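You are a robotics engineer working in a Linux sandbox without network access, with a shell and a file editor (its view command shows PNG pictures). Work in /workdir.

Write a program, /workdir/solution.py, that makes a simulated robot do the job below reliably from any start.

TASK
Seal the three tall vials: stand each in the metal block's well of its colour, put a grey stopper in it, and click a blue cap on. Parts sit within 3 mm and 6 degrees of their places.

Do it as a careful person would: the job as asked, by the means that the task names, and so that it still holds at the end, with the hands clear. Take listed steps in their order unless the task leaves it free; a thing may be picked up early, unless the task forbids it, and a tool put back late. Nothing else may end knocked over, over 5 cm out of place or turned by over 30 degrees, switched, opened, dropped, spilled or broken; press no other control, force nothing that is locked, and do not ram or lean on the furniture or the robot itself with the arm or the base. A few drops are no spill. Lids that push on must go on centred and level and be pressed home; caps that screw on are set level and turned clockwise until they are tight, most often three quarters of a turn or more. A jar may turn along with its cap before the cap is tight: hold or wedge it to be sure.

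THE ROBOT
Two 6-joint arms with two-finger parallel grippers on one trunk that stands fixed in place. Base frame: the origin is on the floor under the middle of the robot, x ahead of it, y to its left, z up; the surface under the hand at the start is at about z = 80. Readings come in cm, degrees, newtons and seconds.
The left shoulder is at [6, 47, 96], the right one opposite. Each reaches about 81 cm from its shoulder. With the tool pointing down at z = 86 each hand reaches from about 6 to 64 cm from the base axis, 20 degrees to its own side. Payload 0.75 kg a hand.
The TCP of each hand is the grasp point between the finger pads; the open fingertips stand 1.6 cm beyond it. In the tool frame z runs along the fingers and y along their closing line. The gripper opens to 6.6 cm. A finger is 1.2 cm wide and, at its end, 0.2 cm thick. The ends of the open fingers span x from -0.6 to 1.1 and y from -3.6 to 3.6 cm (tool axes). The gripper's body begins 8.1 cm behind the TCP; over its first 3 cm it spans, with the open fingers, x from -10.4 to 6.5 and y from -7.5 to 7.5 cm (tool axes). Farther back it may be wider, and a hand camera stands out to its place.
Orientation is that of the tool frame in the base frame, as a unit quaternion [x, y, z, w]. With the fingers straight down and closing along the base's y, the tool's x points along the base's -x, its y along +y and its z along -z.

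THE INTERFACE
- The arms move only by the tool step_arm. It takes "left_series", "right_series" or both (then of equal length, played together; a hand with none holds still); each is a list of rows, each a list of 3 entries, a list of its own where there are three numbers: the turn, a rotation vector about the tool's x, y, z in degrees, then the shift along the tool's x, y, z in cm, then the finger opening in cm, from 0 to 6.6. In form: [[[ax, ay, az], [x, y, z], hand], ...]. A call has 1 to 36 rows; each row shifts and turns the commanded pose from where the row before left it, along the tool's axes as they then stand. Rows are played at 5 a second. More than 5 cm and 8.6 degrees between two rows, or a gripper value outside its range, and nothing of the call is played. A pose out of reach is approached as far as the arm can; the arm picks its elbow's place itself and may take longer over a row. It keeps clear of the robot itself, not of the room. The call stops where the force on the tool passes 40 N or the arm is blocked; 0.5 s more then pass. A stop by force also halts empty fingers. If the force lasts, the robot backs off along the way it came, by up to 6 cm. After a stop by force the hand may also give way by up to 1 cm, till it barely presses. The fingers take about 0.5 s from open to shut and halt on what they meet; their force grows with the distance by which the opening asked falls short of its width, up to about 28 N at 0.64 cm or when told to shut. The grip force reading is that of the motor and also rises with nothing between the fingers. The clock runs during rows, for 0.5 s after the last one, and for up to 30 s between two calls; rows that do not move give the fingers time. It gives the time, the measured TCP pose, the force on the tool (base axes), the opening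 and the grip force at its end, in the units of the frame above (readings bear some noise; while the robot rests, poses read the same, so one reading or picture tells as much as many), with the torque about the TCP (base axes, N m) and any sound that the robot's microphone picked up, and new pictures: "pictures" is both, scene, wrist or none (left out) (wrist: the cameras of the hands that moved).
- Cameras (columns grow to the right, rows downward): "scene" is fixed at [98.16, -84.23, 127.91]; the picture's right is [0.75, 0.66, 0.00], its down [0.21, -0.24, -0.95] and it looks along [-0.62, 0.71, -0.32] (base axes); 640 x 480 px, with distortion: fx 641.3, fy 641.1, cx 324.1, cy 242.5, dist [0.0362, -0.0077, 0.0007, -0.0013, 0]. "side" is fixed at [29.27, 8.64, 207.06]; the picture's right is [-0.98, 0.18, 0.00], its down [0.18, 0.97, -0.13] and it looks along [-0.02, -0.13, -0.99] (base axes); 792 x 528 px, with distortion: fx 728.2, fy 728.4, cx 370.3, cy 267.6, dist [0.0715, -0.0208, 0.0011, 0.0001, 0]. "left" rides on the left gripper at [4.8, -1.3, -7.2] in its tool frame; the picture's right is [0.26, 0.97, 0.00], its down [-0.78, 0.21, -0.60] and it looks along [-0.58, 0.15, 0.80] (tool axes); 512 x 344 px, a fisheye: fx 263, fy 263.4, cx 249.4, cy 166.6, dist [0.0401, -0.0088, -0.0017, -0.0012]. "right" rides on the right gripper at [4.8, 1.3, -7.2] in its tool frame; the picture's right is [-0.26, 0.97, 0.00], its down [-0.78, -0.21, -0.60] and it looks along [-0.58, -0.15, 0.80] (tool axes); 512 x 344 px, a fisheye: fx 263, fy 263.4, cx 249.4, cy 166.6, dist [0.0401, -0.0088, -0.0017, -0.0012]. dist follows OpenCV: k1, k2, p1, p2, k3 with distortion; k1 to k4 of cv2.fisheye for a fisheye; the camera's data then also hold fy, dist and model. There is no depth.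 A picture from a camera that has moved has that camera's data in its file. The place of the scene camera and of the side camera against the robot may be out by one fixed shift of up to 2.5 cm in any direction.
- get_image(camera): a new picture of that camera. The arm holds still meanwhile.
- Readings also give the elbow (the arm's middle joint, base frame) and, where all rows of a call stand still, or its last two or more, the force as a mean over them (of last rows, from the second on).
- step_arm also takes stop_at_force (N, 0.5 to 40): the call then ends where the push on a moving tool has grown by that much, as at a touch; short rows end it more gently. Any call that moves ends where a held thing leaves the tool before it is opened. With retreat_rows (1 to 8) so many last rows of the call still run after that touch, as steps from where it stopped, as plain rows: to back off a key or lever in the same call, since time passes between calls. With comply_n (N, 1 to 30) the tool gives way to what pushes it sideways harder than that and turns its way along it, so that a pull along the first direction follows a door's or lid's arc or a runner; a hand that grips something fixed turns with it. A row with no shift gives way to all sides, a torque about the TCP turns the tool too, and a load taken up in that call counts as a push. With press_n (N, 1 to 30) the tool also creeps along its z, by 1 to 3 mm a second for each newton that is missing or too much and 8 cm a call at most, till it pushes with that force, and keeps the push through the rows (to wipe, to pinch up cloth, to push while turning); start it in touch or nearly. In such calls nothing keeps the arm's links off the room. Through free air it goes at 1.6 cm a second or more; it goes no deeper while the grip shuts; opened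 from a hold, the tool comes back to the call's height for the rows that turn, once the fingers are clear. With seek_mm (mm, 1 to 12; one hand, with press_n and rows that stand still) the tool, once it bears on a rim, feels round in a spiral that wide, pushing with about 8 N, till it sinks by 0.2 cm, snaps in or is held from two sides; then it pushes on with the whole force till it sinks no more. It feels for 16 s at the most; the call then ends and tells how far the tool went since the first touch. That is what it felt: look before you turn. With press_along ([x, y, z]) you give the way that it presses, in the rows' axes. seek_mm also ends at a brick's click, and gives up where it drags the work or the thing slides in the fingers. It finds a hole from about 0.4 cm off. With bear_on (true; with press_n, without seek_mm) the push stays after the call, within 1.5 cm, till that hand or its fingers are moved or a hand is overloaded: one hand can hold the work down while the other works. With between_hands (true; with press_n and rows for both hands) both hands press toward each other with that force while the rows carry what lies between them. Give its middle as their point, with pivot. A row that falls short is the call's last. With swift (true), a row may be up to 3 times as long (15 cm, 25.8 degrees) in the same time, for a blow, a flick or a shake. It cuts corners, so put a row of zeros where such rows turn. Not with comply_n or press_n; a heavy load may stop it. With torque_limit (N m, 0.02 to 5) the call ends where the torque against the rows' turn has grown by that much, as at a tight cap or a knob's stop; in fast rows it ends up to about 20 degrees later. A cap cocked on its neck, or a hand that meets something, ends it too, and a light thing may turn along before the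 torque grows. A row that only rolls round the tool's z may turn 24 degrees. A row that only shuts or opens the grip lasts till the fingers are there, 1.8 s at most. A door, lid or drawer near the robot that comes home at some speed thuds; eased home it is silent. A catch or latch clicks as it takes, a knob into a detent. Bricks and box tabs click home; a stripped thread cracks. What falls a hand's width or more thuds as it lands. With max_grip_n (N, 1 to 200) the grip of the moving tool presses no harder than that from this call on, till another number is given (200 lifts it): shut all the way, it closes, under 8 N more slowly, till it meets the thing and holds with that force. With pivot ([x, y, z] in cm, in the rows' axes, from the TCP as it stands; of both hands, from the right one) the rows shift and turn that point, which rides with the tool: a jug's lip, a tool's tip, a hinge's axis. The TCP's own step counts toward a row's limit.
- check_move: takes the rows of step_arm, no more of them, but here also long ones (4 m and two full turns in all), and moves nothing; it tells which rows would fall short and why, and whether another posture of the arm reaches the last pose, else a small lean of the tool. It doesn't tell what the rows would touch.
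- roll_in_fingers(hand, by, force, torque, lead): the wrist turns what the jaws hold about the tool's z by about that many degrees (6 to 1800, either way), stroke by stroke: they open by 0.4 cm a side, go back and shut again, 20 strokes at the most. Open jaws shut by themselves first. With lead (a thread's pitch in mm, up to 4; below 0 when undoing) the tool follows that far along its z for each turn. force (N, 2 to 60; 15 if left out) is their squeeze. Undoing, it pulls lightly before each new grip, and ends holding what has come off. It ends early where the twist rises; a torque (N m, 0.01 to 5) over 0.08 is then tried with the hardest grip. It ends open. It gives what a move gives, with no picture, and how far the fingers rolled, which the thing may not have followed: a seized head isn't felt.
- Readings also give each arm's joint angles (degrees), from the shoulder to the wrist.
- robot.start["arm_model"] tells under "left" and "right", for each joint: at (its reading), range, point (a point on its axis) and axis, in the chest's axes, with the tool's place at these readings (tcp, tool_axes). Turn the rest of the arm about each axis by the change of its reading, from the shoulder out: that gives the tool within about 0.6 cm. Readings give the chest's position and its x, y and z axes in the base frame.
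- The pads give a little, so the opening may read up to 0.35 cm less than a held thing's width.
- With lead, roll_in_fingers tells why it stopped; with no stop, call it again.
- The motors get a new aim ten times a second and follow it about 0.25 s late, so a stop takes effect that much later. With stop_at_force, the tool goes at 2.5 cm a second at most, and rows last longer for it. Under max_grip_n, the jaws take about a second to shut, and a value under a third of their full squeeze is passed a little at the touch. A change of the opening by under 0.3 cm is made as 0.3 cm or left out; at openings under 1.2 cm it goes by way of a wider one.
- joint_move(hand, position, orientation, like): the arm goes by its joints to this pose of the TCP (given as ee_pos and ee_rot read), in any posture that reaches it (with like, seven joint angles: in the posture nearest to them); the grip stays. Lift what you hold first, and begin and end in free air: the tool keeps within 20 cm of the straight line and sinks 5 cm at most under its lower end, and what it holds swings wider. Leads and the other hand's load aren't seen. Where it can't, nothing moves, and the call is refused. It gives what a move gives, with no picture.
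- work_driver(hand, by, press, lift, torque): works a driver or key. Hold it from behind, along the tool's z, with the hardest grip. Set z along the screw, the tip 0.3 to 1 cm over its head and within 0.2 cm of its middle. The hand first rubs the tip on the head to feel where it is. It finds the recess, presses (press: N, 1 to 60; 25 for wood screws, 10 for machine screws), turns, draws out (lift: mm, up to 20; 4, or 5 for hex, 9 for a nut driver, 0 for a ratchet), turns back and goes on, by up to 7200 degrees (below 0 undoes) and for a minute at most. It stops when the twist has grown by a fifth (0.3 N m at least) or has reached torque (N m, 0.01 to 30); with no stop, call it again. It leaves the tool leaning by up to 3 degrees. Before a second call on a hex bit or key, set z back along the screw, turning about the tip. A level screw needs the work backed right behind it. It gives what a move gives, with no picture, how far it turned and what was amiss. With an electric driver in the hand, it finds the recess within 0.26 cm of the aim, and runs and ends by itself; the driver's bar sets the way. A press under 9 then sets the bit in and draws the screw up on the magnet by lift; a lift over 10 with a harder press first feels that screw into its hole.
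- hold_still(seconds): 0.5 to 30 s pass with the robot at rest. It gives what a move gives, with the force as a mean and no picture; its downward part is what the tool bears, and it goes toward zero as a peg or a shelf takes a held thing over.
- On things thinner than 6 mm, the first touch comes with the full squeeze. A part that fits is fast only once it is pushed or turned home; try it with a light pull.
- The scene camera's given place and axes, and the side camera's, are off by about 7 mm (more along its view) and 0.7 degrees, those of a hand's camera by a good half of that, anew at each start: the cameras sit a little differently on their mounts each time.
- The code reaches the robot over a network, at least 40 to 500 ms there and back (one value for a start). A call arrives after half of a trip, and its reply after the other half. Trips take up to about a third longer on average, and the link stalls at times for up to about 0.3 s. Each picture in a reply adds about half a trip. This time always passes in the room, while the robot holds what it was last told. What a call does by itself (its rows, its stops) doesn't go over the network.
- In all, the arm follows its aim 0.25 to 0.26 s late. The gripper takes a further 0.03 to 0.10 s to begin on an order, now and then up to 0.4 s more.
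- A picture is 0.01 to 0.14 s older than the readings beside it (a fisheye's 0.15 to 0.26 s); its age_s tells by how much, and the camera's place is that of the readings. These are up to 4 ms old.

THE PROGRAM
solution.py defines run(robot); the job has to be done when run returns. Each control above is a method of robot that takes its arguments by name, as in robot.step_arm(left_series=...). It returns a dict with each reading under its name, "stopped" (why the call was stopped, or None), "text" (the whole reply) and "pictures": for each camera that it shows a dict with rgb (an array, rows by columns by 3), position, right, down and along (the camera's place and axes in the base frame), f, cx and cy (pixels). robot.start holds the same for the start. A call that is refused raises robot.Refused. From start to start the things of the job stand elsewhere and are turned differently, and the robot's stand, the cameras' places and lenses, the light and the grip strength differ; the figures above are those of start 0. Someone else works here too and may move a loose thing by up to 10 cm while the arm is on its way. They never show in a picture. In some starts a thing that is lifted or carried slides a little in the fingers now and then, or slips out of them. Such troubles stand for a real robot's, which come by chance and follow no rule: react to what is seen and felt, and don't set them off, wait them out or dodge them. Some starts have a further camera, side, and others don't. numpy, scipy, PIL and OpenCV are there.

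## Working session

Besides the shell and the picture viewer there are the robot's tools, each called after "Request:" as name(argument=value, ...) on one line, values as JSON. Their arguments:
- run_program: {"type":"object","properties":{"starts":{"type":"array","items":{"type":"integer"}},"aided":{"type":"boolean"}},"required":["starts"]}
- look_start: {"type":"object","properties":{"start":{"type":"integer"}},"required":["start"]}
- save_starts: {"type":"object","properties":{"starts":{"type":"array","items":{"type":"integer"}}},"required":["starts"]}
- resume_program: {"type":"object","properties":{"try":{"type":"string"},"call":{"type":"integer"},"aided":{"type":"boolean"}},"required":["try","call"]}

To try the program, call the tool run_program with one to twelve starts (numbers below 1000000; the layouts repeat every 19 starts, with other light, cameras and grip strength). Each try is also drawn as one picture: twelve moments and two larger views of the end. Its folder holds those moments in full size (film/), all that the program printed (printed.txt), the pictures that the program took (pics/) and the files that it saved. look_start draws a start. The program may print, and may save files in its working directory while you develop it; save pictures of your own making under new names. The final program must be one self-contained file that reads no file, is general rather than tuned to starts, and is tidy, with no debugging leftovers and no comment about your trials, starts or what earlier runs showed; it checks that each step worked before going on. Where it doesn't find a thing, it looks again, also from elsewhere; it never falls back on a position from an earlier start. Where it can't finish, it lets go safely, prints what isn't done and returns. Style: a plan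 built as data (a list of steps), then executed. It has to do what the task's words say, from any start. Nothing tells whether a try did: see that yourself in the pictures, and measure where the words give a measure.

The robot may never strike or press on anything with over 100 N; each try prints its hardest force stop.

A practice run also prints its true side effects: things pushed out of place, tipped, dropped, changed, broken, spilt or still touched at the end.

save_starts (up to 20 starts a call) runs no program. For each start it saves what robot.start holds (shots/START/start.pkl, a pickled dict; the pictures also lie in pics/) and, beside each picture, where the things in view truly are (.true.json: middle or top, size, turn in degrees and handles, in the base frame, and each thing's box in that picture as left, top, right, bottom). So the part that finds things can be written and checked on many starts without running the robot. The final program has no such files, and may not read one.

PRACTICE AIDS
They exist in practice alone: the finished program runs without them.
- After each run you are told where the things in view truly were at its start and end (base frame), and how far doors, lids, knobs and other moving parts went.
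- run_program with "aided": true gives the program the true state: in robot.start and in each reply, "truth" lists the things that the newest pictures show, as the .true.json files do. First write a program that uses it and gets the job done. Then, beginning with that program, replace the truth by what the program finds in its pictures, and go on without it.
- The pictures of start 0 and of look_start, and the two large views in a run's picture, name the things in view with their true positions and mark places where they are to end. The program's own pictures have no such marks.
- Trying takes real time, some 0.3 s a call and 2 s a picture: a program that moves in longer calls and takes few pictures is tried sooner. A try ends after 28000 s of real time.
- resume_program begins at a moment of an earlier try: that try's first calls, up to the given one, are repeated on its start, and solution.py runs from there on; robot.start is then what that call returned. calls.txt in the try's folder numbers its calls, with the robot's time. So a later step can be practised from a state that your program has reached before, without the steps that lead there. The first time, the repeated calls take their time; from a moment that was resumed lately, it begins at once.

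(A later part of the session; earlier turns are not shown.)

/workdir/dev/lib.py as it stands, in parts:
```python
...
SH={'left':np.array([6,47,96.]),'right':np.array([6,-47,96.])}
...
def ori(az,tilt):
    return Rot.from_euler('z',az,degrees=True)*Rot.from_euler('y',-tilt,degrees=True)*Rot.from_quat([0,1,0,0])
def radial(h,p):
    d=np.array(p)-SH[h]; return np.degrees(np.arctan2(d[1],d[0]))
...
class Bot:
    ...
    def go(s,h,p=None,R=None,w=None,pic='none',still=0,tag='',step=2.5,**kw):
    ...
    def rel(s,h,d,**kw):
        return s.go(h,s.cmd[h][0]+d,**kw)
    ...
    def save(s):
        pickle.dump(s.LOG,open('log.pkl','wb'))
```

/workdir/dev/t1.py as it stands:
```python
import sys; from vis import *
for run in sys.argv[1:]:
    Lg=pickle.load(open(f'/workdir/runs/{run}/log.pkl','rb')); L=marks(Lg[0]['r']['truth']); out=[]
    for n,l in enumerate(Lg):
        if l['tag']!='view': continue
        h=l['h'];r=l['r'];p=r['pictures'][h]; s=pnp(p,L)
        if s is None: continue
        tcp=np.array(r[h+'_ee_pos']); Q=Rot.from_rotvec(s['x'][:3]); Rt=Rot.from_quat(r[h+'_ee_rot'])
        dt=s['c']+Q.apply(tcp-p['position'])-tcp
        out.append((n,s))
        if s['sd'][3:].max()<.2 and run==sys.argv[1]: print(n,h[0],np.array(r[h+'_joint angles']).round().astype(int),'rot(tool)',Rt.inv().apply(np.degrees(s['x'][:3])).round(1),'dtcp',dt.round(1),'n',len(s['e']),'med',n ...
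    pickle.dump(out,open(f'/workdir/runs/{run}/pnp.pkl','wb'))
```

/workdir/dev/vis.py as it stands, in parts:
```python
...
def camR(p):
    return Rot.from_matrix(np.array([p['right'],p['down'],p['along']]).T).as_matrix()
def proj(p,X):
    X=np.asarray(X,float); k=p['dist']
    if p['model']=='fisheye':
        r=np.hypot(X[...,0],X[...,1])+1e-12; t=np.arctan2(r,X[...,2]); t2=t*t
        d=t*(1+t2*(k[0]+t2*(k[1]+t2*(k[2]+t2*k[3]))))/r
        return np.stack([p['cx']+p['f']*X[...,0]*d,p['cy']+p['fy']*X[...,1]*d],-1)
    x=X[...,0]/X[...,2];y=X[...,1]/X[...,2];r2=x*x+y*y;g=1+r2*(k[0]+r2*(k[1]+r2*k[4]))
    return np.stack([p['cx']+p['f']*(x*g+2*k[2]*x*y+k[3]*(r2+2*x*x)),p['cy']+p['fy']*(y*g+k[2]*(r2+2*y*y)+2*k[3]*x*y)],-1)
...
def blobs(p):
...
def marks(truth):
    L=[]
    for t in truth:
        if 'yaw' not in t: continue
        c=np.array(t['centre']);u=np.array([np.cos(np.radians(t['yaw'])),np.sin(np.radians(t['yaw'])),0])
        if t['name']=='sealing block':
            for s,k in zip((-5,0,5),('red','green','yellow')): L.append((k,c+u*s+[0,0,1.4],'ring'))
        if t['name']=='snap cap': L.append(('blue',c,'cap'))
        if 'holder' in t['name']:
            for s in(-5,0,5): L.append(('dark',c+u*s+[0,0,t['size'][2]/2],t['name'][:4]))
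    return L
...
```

```bash
cd /workdir/dev; sed -i 's/(-5,0,5)/(-5.6,0,5.6)/g' vis.py; sed -i 's/max()<.2 and/max()<.3 and/' t1.py; python3 t1.py 003_start6 003_start0 003_start14
```

```text
21 l [ 62  -8   0 121  -4  54  15] rot(tool) [ 0.8  0.3 -4. ] dtcp [ 0.1  0.  -0.7] n 8 med 0.5
40 l [ 51   5   0 102 -10  61  37] rot(tool) [ 1.  1. -4.] dtcp [ 0.3  0.2 -0.6] n 9 med 0.6
42 l [ 37  -3   0 109   0  75 -13] rot(tool) [ 1.6 -0.4 -3.8] dtcp [-0.  -0.1 -0.8] n 6 med 0.3
44 l [ 50 -11   0 124 -10  54  36] rot(tool) [ 0.6  1.8 -4.5] dtcp [ 0.4 -0.1 -0.4] n 6 med 0.2
48 r [ 60   8   0 102   9  42 -17] rot(tool) [-0.4  1.6  3.3] dtcp [ 0.2  0.6 -0.6] n 5 med 0.2
49 r [69 19  0 90 -4 57 15] rot(tool) [-0.1  2.9  3.6] dtcp [ 0.5  0.5 -0.2] n 6 med 0.3
63 r [ 61  10   0 107   9  35 -16] rot(tool) [-0.5  1.3  3.4] dtcp [ 0.2  0.5 -0.6] n 6 med 0.5
81 r [72 34  0 66  1 66 -2] rot(tool) [-0.7  1.8  2.8] dtcp [ 0.2  0.2 -0.7] n 6 med 0.4
82 r [67 33  0 66 -9 70 37] rot(tool) [1.3 3.1 3.5] dtcp [ 1.   0.5 -0.5] n 6 med 0.3
85 r [72 43  0 40  0 97  5] rot(tool) [-1.1  2.   2.4] dtcp [ 0.4 -0.  -0.5] n 9 med 0.5
89 r [ 65   5   0 112  11  25 -16] rot(tool) [-0.3  1.6  3.3] dtcp [ 0.3  0.7 -0.5] n 5 med 0.2
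```

```bash
cd /workdir/dev; cat >> vis.py <<'EOF'
def joints(model,q):
    """axes and points of the six joints in the base frame"""
    R=np.eye(3);t=np.array([0,0,96.]);A=[];P=[]
    for i in range(7):
        if i==2: continue
        a=np.array(model['axis'][i]);p=np.array(model['point'][i])
        A.append(R@a);P.append(R@p+t)
        Q=Rot.from_rotvec(a/np.linalg.norm(a)*np.radians(q[i]-model['at'][i])).as_matrix()
        t=t+R@(p-Q@p);R=R@Q
    return np.array(A),np.array(P),R@model['tcp']+t,R@np.array(model['tool_axes']).T
EOF
cat > t4.py <<'EOF'
import sys; from vis import *
for run in sys.argv[1:]:
  Lg=pickle.load(open(f'/workdir/runs/{run}/log.pkl','rb')); L=marks(Lg[0]['r']['truth'])
  for h in('left','right'):
    F=[]
    for n,l in enumerate(Lg):
        if l['tag']!='view' or l['h']!=h: continue
        r=l['r'];p=r['pictures'][h]; q=np.array(r[h+'_joint angles']); A,P,tcp,Rt=joints(Lg[0]['r']['arm_model'][h],q)
        M=[(P[1]+P[2])/2,(P[2]+P[4])/2,(P[4]+tcp)/2]; g=np.zeros(6)
        for j in range(6):
            for m,w,first in zip(M,(1,.8,.8),(1,3,5)):
                if j<=first: g[j]+=A[j]@np.cross(m-P[j],[0,0,-w/10])
        Fo=np.array(r[h+'_contact_force']);Mo=np.array(r[h+'_moment'])
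        tq=np.array([A[j]@(np.cross((tcp-P[j])/100,Fo)+Mo) for j in range(6)])
        prev=[k for k in Lg[:n] if k['h']==h][-1]['r']; dq=np.delete(q-prev[h+'_joint angles'],2)
        F.append(dict(p=p,A=A,P=P,tcp=np.array(r[h+'_ee_pos']),Rt=Rot.from_quat(r[h+'_ee_rot']).as_matrix(),B=blobs(p),g=g,tq=tq,dq=dq,q=q,fk=np.linalg.norm(tcp-r[h+'_ee_pos'])))
    def cam(f,x):
        dq=x[6:12]+x[12:18]*f['g']+x[18:24]*np.sign(f['dq'])+x[24:30]*f['tq']
        dq=np.radians(dq); w=dq@f['A']+f['Rt']@np.radians(x[:3])
        d=(np.cross(f['A'],f['tcp']-f['P'])*dq[:,None]).sum(0)+f['Rt']@x[3:6]+x[30:33]
        Q=Rot.from_rotvec(w).as_matrix()
        return Q@camR(f['p']),f['tcp']+d+Q@(f['p']['position']-f['tcp'])
    X=np.array([l[1] for l in L]); x=np.zeros(33)
    def assoc(x,gate):
        for f in F:
            R,c=cam(f,x);uv=proj(f['p'],(X-c)@R);I=[];U=[]
            for i,l in enumerate(L):
                cs=[(np.linalg.norm(b['uv']-uv[i]),k) for k,b in enumerate(f['B']) if b['c']==l[0]]
                if cs and min(cs)[0]<gate:
                    b=f['B'][min(cs)[1]];u=b['uv']
                    if l[2]!='cap':
                        r=b['rays']@R.T;t=(X[i][2]-c[2])/r[:,2];Pp=c+r*t[:,None];w=np.abs(t**2/r[:,2]); u=proj(f['p'],((Pp*w[:,None]).sum(0)/w.sum()-c)@R)
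                    I.append(i);U.append(u)
            f['I']=I;f['U']=np.array(U).reshape(-1,2)
    def res(x):
        o=[]
        for f in F:
            R,c=cam(f,x);o.append((proj(f['p'],(X[f['I']]-c)@R)-f['U']).ravel())
        return np.concatenate(o)
    def fit(idx,x,fs=1):
        def fn(y):
            z=x.copy();z[idx]=y;return np.r_[res(z),y*.05]
        z=x.copy();z[idx]=least_squares(fn,x[idx],loss='cauchy',f_scale=fs).x;return z
    for gate in(25,15,8):
        assoc(x,gate);x=fit(np.arange(12),x,gate/5)
    assoc(x,6)
    print(run,h,'fk',np.mean([f['fk'] for f in F]).round(2),len(res(x))//2)
    for name,idx in dict(tool=np.r_[0:6],joint=np.r_[0:11],grav=np.r_[0:11,13:17],back=np.r_[0:11,13:17,18:24],tq=np.r_[0:11,13:17,24:30],toolw=np.r_[0:6,30:33]).items():
        z=np.zeros(33);z[:12]=x[:12]*np.isin(np.arange(12),idx);z=fit(idx,z,3);z=fit(idx,z);e=np.linalg.norm(res(z).reshape(-1,2),axis=1)
        print('  ',name,np.percentile(e,[50,80]),z[idx].round(2).tolist())
EOF
python3 t4.py 003_start6 003_start0 003_start14
```

```text
003_start6 left fk 0.03 146
   tool [2.48 4.21] [1.58, -0.19, -3.52, 0.09, 0.13, 0.78]
   joint [0.81 1.47] [0.39, -0.14, -3.03, -0.27, 0.01, 0.26, -0.64, 0.7, -0.28, 1.31, 0.49]
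   grav [0.74 1.21] [0.52, 0.13, -3.13, -0.37, 0.05, 0.06, -0.57, 0.45, 1.08, 1.24, -0.1, 0.02, -0.22, -1.14, -0.66]
   back [0.71 1.2 ] [0.5, 0.12, -3.07, -0.37, 0.04, 0.1, -0.61, 0.38, 1.1, 1.27, -0.06, 0.02, -0.23, -1.07, -0.59, -0.03, -0.0, -0.01, -0.04, -0.0, -0.07]
   tq [0.68 1.24] [0.52, 0.07, -3.04, -0.35, 0.04, 0.04, -0.63, 0.56, 1.0, 1.28, -0.06, 0.02, -0.21, -1.08, -0.76, 0.07, -0.12, 0.03, -0.06, -0.04, 0.65]
   toolw [1.94 3.63] [1.72, 0.36, -3.73, -0.58, 0.55, 0.19, -0.67, -0.01, -0.45]
003_start6 right fk 0.05 126
   tool [2.24 4.13] [0.84, 1.45, 3.35, -0.22, 0.23, 0.82]
   joint [0.71 1.29] [0.01, 0.18, 2.57, -0.66, 0.32, 0.6, -0.5, 0.49, -0.42, 0.22, 1.48]
   grav [0.7  1.32] [-0.01, 0.11, 2.53, -0.57, 0.29, 0.38, -0.5, 1.24, -1.29, 0.25, 1.58, -0.04, 0.15, -1.1, -0.61]
   back [0.69 1.26] [-0.01, 0.05, 2.51, -0.57, 0.3, 0.36, -0.51, 1.28, -1.2, 0.25, 1.64, -0.04, 0.12, -1.2, -0.73, -0.01, -0.02, -0.02, -0.03, -0.03, -0.01]
   tq [0.67 1.2 ] [-0.01, 0.02, 2.56, -0.54, 0.28, 0.2, -0.49, 1.74, -1.28, 0.26, 1.78, -0.06, 0.06, -1.27, -0.91, 0.03, -0.02, 0.02, -0.17, -0.05, 0.04]
   toolw [1.41 2.42] [0.11, 1.44, 3.06, -1.14, 0.4, 0.51, -0.0, -0.99, -0.47]
003_start0 left fk 0.04 122
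   tool [2.07 3.42] [1.06, 0.21, -1.58, 0.18, -0.15, -0.02]
   joint [0.56 0.88] [-0.08, -0.32, -1.0, 0.2, -0.03, 0.14, -0.35, -0.06, -0.06, 1.24, 0.16]
   grav [0.51 0.89] [-0.08, -0.32, -1.01, 0.17, -0.03, 0.03, -0.35, -0.07, 0.03, 1.25, 0.05, 0.01, 0.01, -0.04, -0.37]
   back [0.51 0.83] [-0.08, -0.35, -1.02, 0.17, -0.03, 0.0, -0.34, -0.01, 0.01, 1.25, 0.05, 0.0, 0.02, -0.23, -0.42, 0.0, -0.01, -0.01, -0.02, 0.0, 0.02]
   tq [0.52 0.87] [-0.09, -0.33, -1.01, 0.18, -0.04, 0.01, -0.36, -0.04, -0.14, 1.26, 0.01, 0.0, 0.07, -0.23, -0.45, -0.02, 0.01, -0.01, 0.02, 0.01, -0.17]
   toolw [1.31 1.94] [1.31, -0.2, -1.64, -0.03, 0.74, 0.14, -0.8, -0.2, 0.03]
003_start0 right fk 0.04 140
   tool [ 6.01 11.89] [1.69, -2.28, -5.11, -0.61, 0.3, 0.4]
   joint [0.81 1.33] [0.14, 0.35, -1.58, -0.05, 0.9, -0.17, 1.63, 0.6, -0.58, -4.19, -1.0]
   grav [0.81 1.28] [0.15, 0.41, -1.62, -0.1, 0.91, -0.17, 1.6, 0.49, 0.02, -4.16, -0.97, 0.01, -0.15, 0.43, 0.04]
   back [0.75 1.27] [0.2, 0.42, -1.6, -0.13, 0.93, -0.1, 1.58, 0.26, 0.18, -4.14, -0.94, 0.03, -0.19, 0.97, 0.27, -0.0, 0.01, 0.01, -0.01, 0.0, -0.11]
   tq [0.74 1.26] [0.2, 0.44, -1.58, -0.12, 0.9, -0.08, 1.62, 0.17, 0.3, -4.14, -1.02, 0.04, -0.21, 1.02, 0.37, -0.05, -0.07, -0.01, 0.18, 0.02, 1.13]
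   toolw [5.51 9.93] [1.8, -1.62, -5.29, -0.93, 1.92, -0.02, 1.11, -1.2, -0.37]
003_start14 left fk 0.04 100
   tool [4.01 8.95] [4.39, -0.16, -0.34, 0.35, -0.03, 0.04]
   joint [1.04 1.78] [-0.12, -0.38, 1.41, 0.76, 0.08, 0.41, -0.74, -0.37, -0.1, 3.37, -1.32]
   grav [1.02 1.72] [-0.18, -0.16, 1.38, 0.62, 0.02, 0.32, -0.76, -1.23, 0.19, 3.36, -1.87, 0.06, 0.14, 0.07, -0.5]
   back [1.04 1.54] [-0.22, -0.09, 1.55, 0.65, -0.01, 0.21, -0.87, -1.18, 0.41, 3.48, -2.06, 0.06, 0.11, -0.32, -0.57, 0.04, 0.03, -0.02, 0.05, -0.02, 0.13]
   tq [1.05 1.64] [-0.17, -0.12, 1.41, 0.62, 0.04, 0.19, -0.76, -1.12, 0.12, 3.39, -2.12, 0.06, 0.2, -0.3, -0.7, 0.06, -0.02, 0.0, -0.02, 0.03, -0.5]
   toolw [3.33 5.44] [4.18, -0.32, -0.27, 0.34, 1.9, -0.95, -1.08, -1.74, -0.95]
003_start14 right fk 0.04 155
   tool [1.3  2.01] [0.24, -0.02, 3.42, 0.41, -0.31, -1.09]
   joint [0.8  1.34] [-0.16, -0.31, 3.15, 0.17, -0.35, -1.13, -0.11, -0.23, 0.43, 0.04, 0.14]
   grav [0.8  1.29] [-0.17, -0.43, 3.18, 0.26, -0.37, -1.23, -0.08, 0.33, 0.03, 0.03, 0.27, -0.04, 0.02, -0.4, -0.18]
   back [0.8  1.28] [-0.16, -0.41, 3.18, 0.24, -0.38, -1.22, -0.07, 0.26, 0.07, 0.04, 0.23, -0.03, 0.03, -0.44, -0.11, -0.02, -0.04, -0.03, -0.03, 0.01, -0.03]
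   tq [0.78 1.32] [-0.16, -0.44, 3.19, 0.27, -0.37, -1.28, -0.09, 0.46, -0.09, 0.04, 0.28, -0.04, 0.04, -0.74, -0.27, 0.05, -0.04, 0.01, -0.16, -0.01, -0.14]
   toolw [1.03 1.76] [-0.04, 0.09, 3.3, 0.02, -0.31, -1.34, -0.17, -0.32, -0.26]
```

```bash
cd /workdir/dev; cat >> vis.py <<'EOF'
def ik(model,p,R,q0):
    q=np.array(q0,float);idx=[0,1,3,4,5,6]
    for i in range(8):
        A,P,t,Rt=joints(model,q)
        e=np.r_[p-t,Rot.from_matrix(R@Rt.T).as_rotvec()]
        J=np.vstack([np.cross(A,t-P).T,A.T]); q[idx]+=np.degrees(np.linalg.solve(J,e))
    return q
EOF
cat > t5.py <<'EOF'
import sys; from vis import *
from PIL import Image
W=300;img=np.full((W*2*3//2,W*6,3),255,np.uint8); rows=[]
for ri,run in enumerate(sys.argv[1:]):
  Lg=pickle.load(open(f'/workdir/runs/{run}/log.pkl','rb'))
  for hi,h in enumerate(('left','right')):
    m=Lg[0]['r']['arm_model'][h];D=[]
    for n,l in enumerate(Lg):
        if l['tag']!='view' or l['h']!=h: continue
        r=l['r'];q=np.array(r[h+'_joint angles']); A,P,tcp,Rt=joints(m,q)
        qc=ik(m,l['cmd'][0],Rot.from_quat(l['cmd'][1]).as_matrix(),q)
        Fo=np.array(r[h+'_contact_force']);Mo=np.array(r[h+'_moment'])
        tq=np.array([A[j]@(np.cross((tcp-P[j])/100,Fo)+Mo) for j in range(6)])
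        prev=[k for k in Lg[:n] if k['h']==h][-1]['r']; dq=np.delete(q-prev[h+'_joint angles'],2)
        D.append([np.delete(qc-q,2),tq,dq])
    D=np.array(D)
    print(run,h)
    for j in range(6):
        e,t,d=D[:,:,j].T; ok=abs(d)>3
        print('  j',j,'lag+ %.2f(%.2f) lag- %.2f(%.2f)  tq+ %.2f(%.2f) tq- %.2f(%.2f)'%tuple(v for a in (e,t) for s in(1,-1) for v in (a[ok&(d*s>0)].mean(),a[ok&(d*s>0)].std()))) if ri<2 else 0
        for a,b,c in zip(e,t,d):
            cv2.circle(img,(int(j*W+W/2+a*120),int(ri*W+W/2+b*[30,30,50,150,150,300][j])),3,[(255,0,0),(0,0,255),(255,200,0),(0,180,255)][int(c>0)+2*hi],-1)
        cv2.rectangle(img,(j*W,ri*W),(j*W+W//2,ri*W+W//2),(0,0,0));cv2.rectangle(img,(j*W,ri*W),(j*W+W,ri*W+W),(0,0,0))
cv2.imwrite('../tmp/a.png',img)
EOF
python3 t5.py 003_start6 003_start0 003_start14
```

```text
003_start6 left
  j 0 lag+ 0.35(0.18) lag- -0.21(0.32)  tq+ -0.30(0.26) tq- 0.31(0.22)
  j 1 lag+ 0.29(0.24) lag- -0.35(0.50)  tq+ 0.47(0.49) tq- -0.16(0.17)
  j 2 lag+ 0.12(0.27) lag- -0.49(0.31)  tq+ -1.95(0.51) tq- 2.35(0.64)
  j 3 lag+ 0.04(0.34) lag- 0.32(0.15)  tq+ 0.20(0.32) tq- -0.19(0.12)
  j 4 lag+ 0.17(0.19) lag- -0.06(0.35)  tq+ 0.67(1.17) tq- 0.05(1.12)
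  j 5 lag+ 0.24(0.20) lag- -0.14(0.52)  tq+ -0.08(0.03) tq- 0.07(0.04)
003_start6 right
  j 0 lag+ 0.10(0.16) lag- -0.31(0.15)  tq+ -0.10(0.24) tq- 0.35(0.44)
  j 1 lag+ 0.40(0.27) lag- -0.68(0.20)  tq+ 1.11(0.62) tq- 0.20(0.67)
  j 2 lag+ 0.18(0.28) lag- -0.32(0.59)  tq+ -2.16(1.90) tq- 3.32(0.80)
  j 3 lag+ 0.27(0.50) lag- 0.08(0.24)  tq+ 0.05(0.13) tq- -0.03(0.14)
  j 4 lag+ -0.17(0.35) lag- -0.20(0.20)  tq+ 1.87(1.64) tq- -0.80(1.70)
  j 5 lag+ 0.19(0.23) lag- -0.39(0.49)  tq+ -0.05(0.02) tq- 0.06(0.04)
003_start0 left
  j 0 lag+ 0.20(0.16) lag- 0.06(0.13)  tq+ -0.16(0.26) tq- 0.11(0.26)
  j 1 lag+ 0.42(0.45) lag- -0.68(0.35)  tq+ 1.24(0.50) tq- -0.25(0.38)
  j 2 lag+ 0.39(0.36) lag- -0.40(0.78)  tq+ -2.68(0.76) tq- 3.42(0.77)
  j 3 lag+ -0.36(0.39) lag- -0.22(0.32)  tq+ 0.03(0.16) tq- -0.03(0.15)
  j 4 lag+ 0.05(0.48) lag- -0.10(0.37)  tq+ 2.03(1.50) tq- -1.26(1.19)
  j 5 lag+ 0.53(0.36) lag- -0.13(0.24)  tq+ -0.08(0.03) tq- 0.08(0.03)
003_start0 right
  j 0 lag+ 0.38(0.10) lag- -0.07(0.20)  tq+ -0.31(0.26) tq- -0.03(0.26)
  j 1 lag+ 0.23(0.12) lag- -0.53(0.36)  tq+ 0.78(0.35) tq- -0.18(0.24)
  j 2 lag+ 0.38(0.25) lag- -0.37(0.31)  tq+ -2.51(0.21) tq- 2.95(0.63)
  j 3 lag+ -0.04(0.34) lag- -0.04(0.27)  tq+ 0.23(0.18) tq- -0.02(0.15)
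  j 4 lag+ -0.16(0.27) lag- -0.18(0.21)  tq+ 1.65(0.95) tq- -1.09(0.91)
  j 5 lag+ 0.29(0.32) lag- -0.28(0.40)  tq+ -0.07(0.07) tq- 0.07(0.03)
003_start14 left
003_start14 right
```

View /workdir/tmp/a.png

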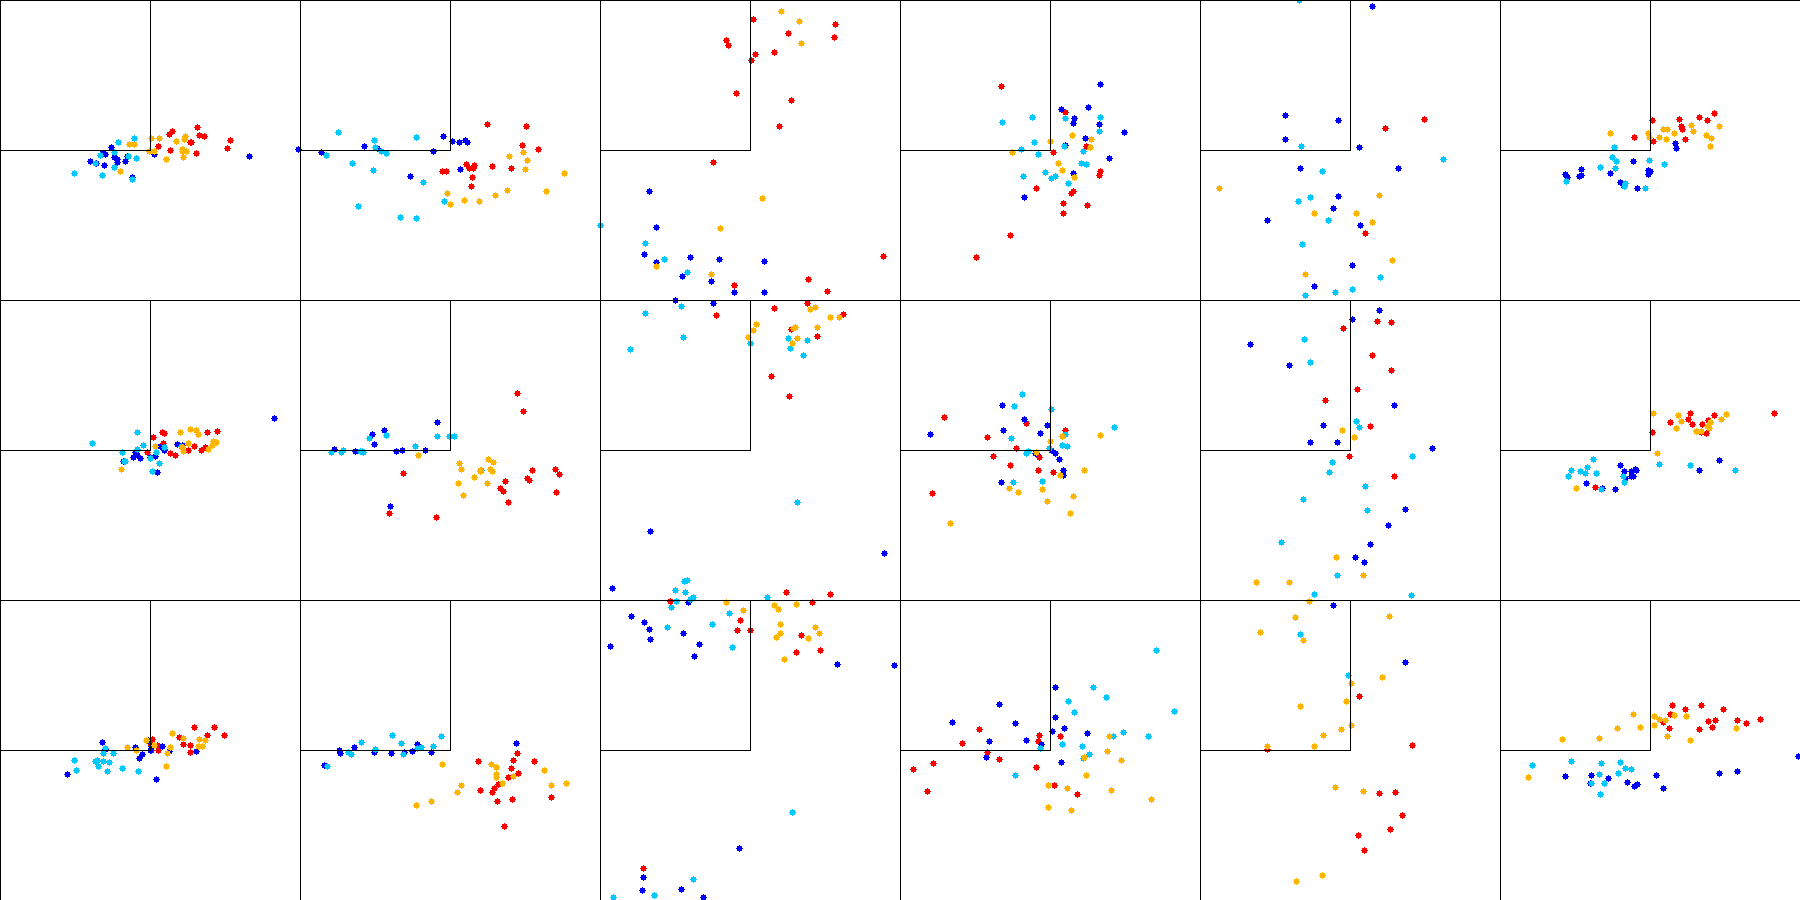

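```bash
cd /workdir; cat > solution.py <<'EOF'
import sys; sys.path.insert(0,'/workdir/dev')
from lib import *
def run(robot):
    b=Bot(robot)
    park={'left':[18,50,104],'right':[18,-50,104]}
    for h in SH: b.go(h,park[h],ori(radial(h,park[h]),0))
    h='left'
    for P in ([48,-2,93],[35,15,93]):
        az=radial(h,P); R=ori(az,35); b.go(h,np.array(P)+[0,0,5],R); b.go(h,P,R,tag='at')
        A=Rot.from_euler('z',az,degrees=True).as_matrix()
        for ax in range(3):
            for s in (1,-1,-1,1):
                for i in range(8): b.rel(h,A[:,ax]*s*.15,tag=f'ax{ax}')
        for k in range(6):
            b.go(h,np.array(P)+[0,0,5],R,tag='up'); b.go(h,P,R,tag='down',step=[2.5,1,.5][k%3])
    b.save()
EOF
```

```text
(no output)
```

Request:
run_program(starts=[6])

```text
start 6: the program ran to its end; ended at 204 s after 222 calls; force stops 0; side effects: none; picture: runs/004_start6/film.png
truly, at the start (base frame, cm): sealing block middle [40.5, 18.3, 81.4], turned -84.0 degrees; wood headspace vial middle [22.4, 27.7, 83.7], turned -64.0 degrees; rubber stopper middle [28.2, 21.2, 80.7], turned -170.0 degrees; cork headspace vial middle [38.6, 39.3, 83.7], turned 7.0 degrees; rubber stopper middle [28.6, -5.0, 80.7], turned 132.0 degrees; resin headspace vial middle [38.3, 31.5, 83.7], turned -31.0 degrees; rubber stopper middle [28.5, 4.1, 80.7], turned 105.0 degrees; snap cap middle [41.5, 5.6, 80.7], turned -40.0 degrees; snap cap middle [42.5, -6.5, 80.7], turned 5.0 degrees; snap cap middle [25.0, 8.8, 80.7], turned 70.0 degrees; stopper holder middle [35.0, -3.0, 80.4], turned -90.0 degrees; bench cloth middle [55.8, -10.2, 80.1], its own corners [[45.5, -0.2, 80.1], [45.6, -19.9, 80.1], [65.4, -19.9, 80.1], [65.3, -0.1, 80.1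]], 100% lying open; vial holder middle [31.5, 35.0, 80.8], turned -90.0 degrees; bowl of water middle [55.0, 40.0, 82.5], turned -90.0 degrees; sponge middle [69.8, -18.3, 81.6]
truly, at the end (base frame, cm): sealing block middle [40.5, 18.3, 81.4], turned -84.0 degrees; wood headspace vial middle [22.4, 27.7, 83.7], turned -64.0 degrees; rubber stopper middle [28.2, 21.2, 80.7], turned -170.0 degrees; cork headspace vial middle [38.6, 39.3, 83.7], turned 7.0 degrees; rubber stopper middle [28.6, -5.0, 80.7], turned 132.0 degrees; resin headspace vial middle [38.3, 31.5, 83.7], turned -31.0 degrees; rubber stopper middle [28.5, 4.1, 80.7], turned 105.0 degrees; snap cap middle [41.5, 5.6, 80.7], turned -40.0 degrees; snap cap middle [42.5, -6.5, 80.7], turned 5.0 degrees; snap cap middle [25.0, 8.8, 80.7], turned 70.0 degrees; stopper holder middle [35.0, -3.0, 80.4], turned -90.0 degrees; vial holder middle [31.5, 35.0, 80.8], turned -90.0 degrees; bowl of water middle [55.0, 40.0, 82.5], turned -90.0 degrees; bench cloth middle [55.8, -10.2, 80.1], its own corners [[45.5, -0.2, 80.1], [45.6, -19.9, 80.1], [65.4, -19.9, 80.1], [65.3, -0.1, 80.1]], 100% lying open; marker pen middle [73.5, 30.0, 80.9], turned -78.0 degrees; second drawer middle [49.8, 12.0, 53.0], slid to 0.0 (shut 0.0, open 44.5)
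truly, parts that move: second drawer slides from 0 (shut) to 445 (open) mm: 0 at the start, 0 to 0 on the way, 0 at the end
```

```bash
cd /workdir/dev; cat > t6.py <<'EOF'
import sys; from vis import *
Lg=pickle.load(open(f'/workdir/runs/{sys.argv[1]}/log.pkl','rb')); h='left'; m=Lg[0]['r']['arm_model'][h]
D=[]
for l in Lg[3:]:
    r=l['r'];q=np.array(r[h+'_joint angles']);qc=ik(m,l['cmd'][0],Rot.from_quat(l['cmd'][1]).as_matrix(),q)
    p=l['cmd'][0];az=np.arctan2(p[1]-47,p[0]-6);A=Rot.from_euler('z',az).as_matrix()
    D.append(np.r_[np.delete(qc,2)[:5],(r[h+'_ee_pos']-p)@A,np.delete(q,2)[:5],np.array(r[h+'_contact_force'])@A,p,r[h+'_ee_pos']])
D=np.array(D);W=130;img=np.full((W*9,len(D)*8,3),255,np.uint8)
def pl(row,y,c,s): cv2.polylines(img,[np.c_[np.arange(len(y))*8,row*W+W/2-y*s].astype(np.int32)],False,c,1,cv2.LINE_AA)
n=len(D)//2
for j in range(5):
    ref=np.r_[[D[1,j]]*n,[D[n+1,j]]*n]; pl(j,D[:,j]-ref,(255,0,0),25);pl(j,D[:,8+j]-ref,(0,0,255),25)
for j in range(3): pl(5+j,D[:,5+j],(0,0,255),70);pl(5+j,D[:,5+j]*0,(0,0,0),50);pl(8,D[:,13+j],[(0,0,255),(0,160,0),(255,0,0)][j],4)
cv2.imwrite('../tmp/a.png',img)
EOF
python3 t6.py 004_start6; grep -E "down|at " ../runs/004_start6/log.txt | cut -c1-110
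```

```text
4 at l cmd [48. -2. 93.] err [0.57 0.2  0.26] [ 0.34 -0.19  0.58] F [1.3, -0.9, 3.1] w 6.6 0.1 t 14.4  
102 down l cmd [48. -2. 93.] err [ 0.13 -0.16  0.31] [ 0.22 -0.18  0.17] F [-0.3, -0.6, 3.0] w 6.6 0.0 t 93.1 
104 down l cmd [48. -2. 93.] err [ 0.07 -0.08  0.04] [ 0.44 -0.04  0.07] F [1.7, -2.6, 2.1] w 6.6 0.1 t 95.7  
106 down l cmd [48. -2. 93.] err [ 0.09 -0.1   0.14] [ 0.39 -0.14  0.09] F [1.6, -2.4, 3.5] w 6.6 0.0 t 99.3  
108 down l cmd [48. -2. 93.] err [ 0.04 -0.04  0.45] [ 0.29 -0.09  0.06] F [0.7, -0.9, 3.1] w 6.6 0.0 t 101.3 
110 down l cmd [48. -2. 93.] err [ 0.09 -0.07  0.26] [ 0.24 -0.22  0.03] F [0.0, 0.1, 3.1] w 6.6 0.2 t 103.9  
112 down l cmd [48. -2. 93.] err [ 0.11 -0.08  0.11] [ 0.39 -0.14  0.09] F [-0.2, -0.1, 2.4] w 6.6 0.0 t 107.5
114 at l cmd [35. 15. 93.] err [-0.19 -0.11  0.49] [ 0.12 -0.1  -0.16] F [-0.4, -1.6, 2.3] w 6.6 0.0 t 110.9  
212 down l cmd [35. 15. 93.] err [ 0.02 -0.02  0.38] [ 0.13 -0.34 -0.1 ] F [-0.8, -1.6, 4.0] w 6.6 0.1 t 189.8
214 down l cmd [35. 15. 93.] err [0.06 0.03 0.37] [ 0.12 -0.46  0.15] F [0.7, -0.5, 3.1] w 6.6 0.1 t 192.4  
216 down l cmd [35. 15. 93.] err [ 0.04 -0.06  0.41] [ 0.05 -0.43  0.01] F [1.2, -0.3, 3.7] w 6.6 0.1 t 196.0 
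218 down l cmd [35. 15. 93.] err [-0.05  0.03  0.3 ] [ 0.15 -0.47  0.05] F [0.0, -0.3, 3.4] w 6.6 0.0 t 198.0 
220 down l cmd [35. 15. 93.] err [ 0.07 -0.06  0.36] [ 0.08 -0.44 -0.09] F [0.4, -0.3, 3.0] w 6.6 0.1 t 200.6 
222 down l cmd [35. 15. 93.] err [ 0.07 -0.03  0.44] [ 0.15 -0.47  0.05] F [1.2, 0.3, 5.2] w 6.6 0.0 t 204.2  
```

View /workdir/tmp/a.png

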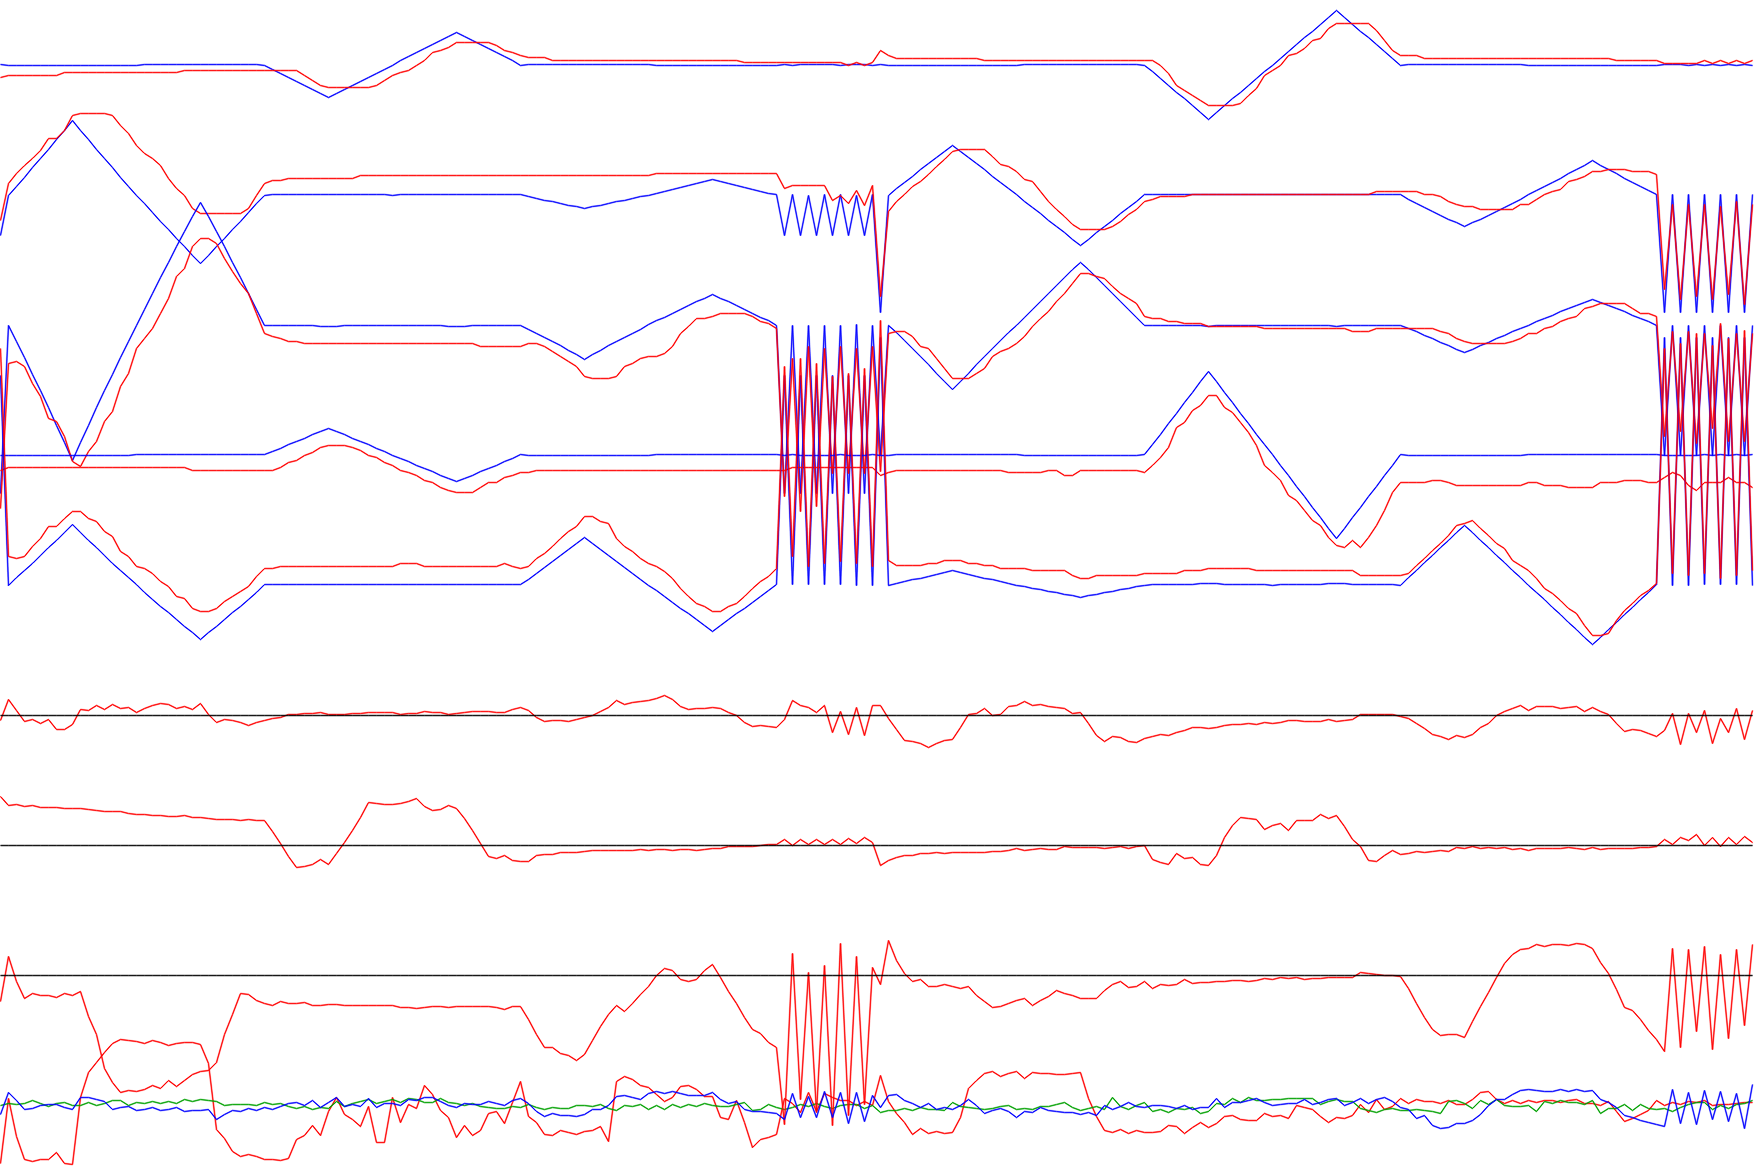

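```bash
cd /workdir
cat > solution.py <<'EOF'
import sys; sys.path.insert(0,'/workdir/dev')
from lib import *
def run(robot):
    b=Bot(robot)
    park={'left':[18,50,104],'right':[18,-50,104]}
    for h in SH: b.go(h,park[h],ori(radial(h,park[h]),0))
    T=robot.start['truth']
    def find(n,near): return min([np.array(t['centre']) for t in T if n in t['name']],key=lambda c:np.linalg.norm(c[:2]-near))
    for h,n,near,z in (('right','cap',[42,-6],83.5),('right','stopper',[28,-5],83.5),('left','wood',[22,28],89),('left','resin',[38,31],89),('left','block',[40,18],87)):
        c=find(n,near) if n!='stopper' else find('rubber',near); az=radial(h,c)
        if n=='block': az=-90
        u=np.array([np.cos(np.radians(az)),np.sin(np.radians(az)),0])
        b.go(h,[c[0],c[1],97],ori(az,0))
        for tilt,dz,back in ((0,1,0),(20,0.5,0),(35,0.5,0),(50,2,0) if z>88 else (35,2,2)):
            b.go(h,np.array([c[0],c[1],z+dz])-u*back,ori(az,tilt),pic='wrist',still=2,tag='view')
        b.go(h,[c[0],c[1],97],ori(az,0))
        if n=='stopper': b.go(h,park[h],ori(radial(h,park[h]),0))
    for w in (6.6,5.5,4.5,3.5,2.5,1.5,0.5,0):
        b.go('left',[40,0,93],ori(-50,10),w=w,pic='wrist',still=3,tag='fing')
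    b.save()
EOF
```

```text
(no output)
```

Request:
run_program(starts=[6], aided=true)

```text
start 6: the program ran to its end; ended at 85 s after 41 calls; force stops 0; side effects: none; picture: runs/005_start6/film.png
truly, at the start (base frame, cm): sealing block middle [40.5, 18.3, 81.4], turned -84.0 degrees; wood headspace vial middle [22.4, 27.7, 83.7], turned -64.0 degrees; rubber stopper middle [28.2, 21.2, 80.7], turned -170.0 degrees; cork headspace vial middle [38.6, 39.3, 83.7], turned 7.0 degrees; rubber stopper middle [28.6, -5.0, 80.7], turned 132.0 degrees; resin headspace vial middle [38.3, 31.5, 83.7], turned -31.0 degrees; rubber stopper middle [28.5, 4.1, 80.7], turned 105.0 degrees; snap cap middle [41.5, 5.6, 80.7], turned -40.0 degrees; snap cap middle [42.5, -6.5, 80.7], turned 5.0 degrees; snap cap middle [25.0, 8.8, 80.7], turned 70.0 degrees; stopper holder middle [35.0, -3.0, 80.4], turned -90.0 degrees; bench cloth middle [55.8, -10.2, 80.1], its own corners [[45.5, -0.2, 80.1], [45.6, -19.9, 80.1], [65.4, -19.9, 80.1], [65.3, -0.1, 80.1]], 100% lying open; vial holder middle [31.5, 35.0, 80.8], turned -90.0 degrees; bowl of water middle [55.0, 40.0, 82.5], turned -90.0 degrees; sponge middle [69.8, -18.3, 81.6]
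truly, at the end (base frame, cm): sealing block middle [49.7, 20.7, 81.4], turned -90.0 degrees; wood headspace vial middle [22.4, 27.7, 83.7], turned -64.0 degrees; rubber stopper middle [28.2, 21.2, 80.7], turned -170.0 degrees; cork headspace vial middle [38.6, 39.3, 83.7], turned 7.0 degrees; rubber stopper middle [28.6, -5.0, 80.7], turned 132.0 degrees; resin headspace vial middle [38.3, 31.5, 83.7], turned -31.0 degrees; rubber stopper middle [28.5, 4.1, 80.7], turned 105.0 degrees; snap cap middle [41.5, 5.6, 80.7], turned -40.0 degrees; snap cap middle [42.5, -6.5, 80.7], turned 5.0 degrees; snap cap middle [25.0, 8.8, 80.7], turned 70.0 degrees; stopper holder middle [35.0, -3.0, 80.4], turned -90.0 degrees; bench cloth middle [55.8, -10.2, 80.1], its own corners [[45.5, -0.2, 80.1], [45.6, -19.9, 80.1], [65.4, -19.9, 80.1], [65.3, -0.1, 80.1]], 100% lying open; sponge middle [69.8, -18.3, 81.6]; vial holder middle [31.5, 35.0, 80.8], turned -90.0 degrees; stirring rod middle [77.5, 7.0, 80.3], turned -88.0 degrees; second drawer middle [49.8, 12.0, 53.0], slid to 0.0 (shut 0.0, open 44.5)
truly, parts that move: balance power key slides from 0 (shut) to 2 (open) mm: -0 at the start, -0 to -0 on the way, -0 at the end; tare key slides from 0 (shut) to 2 (open) mm: -0 at the start, -0 to -0 on the way, -0 at the end; second drawer slides from 0 (shut) to 445 (open) mm: 0 at the start, 0 to 0 on the way, 0 at the end
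```

```bash
cd /workdir; python3 -c "
import pickle,cv2,numpy as np
L=pickle.load(open('runs/005_start6/log.pkl','rb'))
V=[l for l in L if l['tag']=='view']
ims=[cv2.resize(v['r']['pictures'][v['h']]['rgb'][:200,150:360,::-1][::-1,::-1],None,fx=1.7,fy=1.7,interpolation=cv2.INTER_CUBIC) for v in V]
cv2.imwrite('tmp/a.png',np.hstack([np.vstack(ims[i:i+4]) for i in range(0,20,4)]))
"
```

```text
(no output)
```

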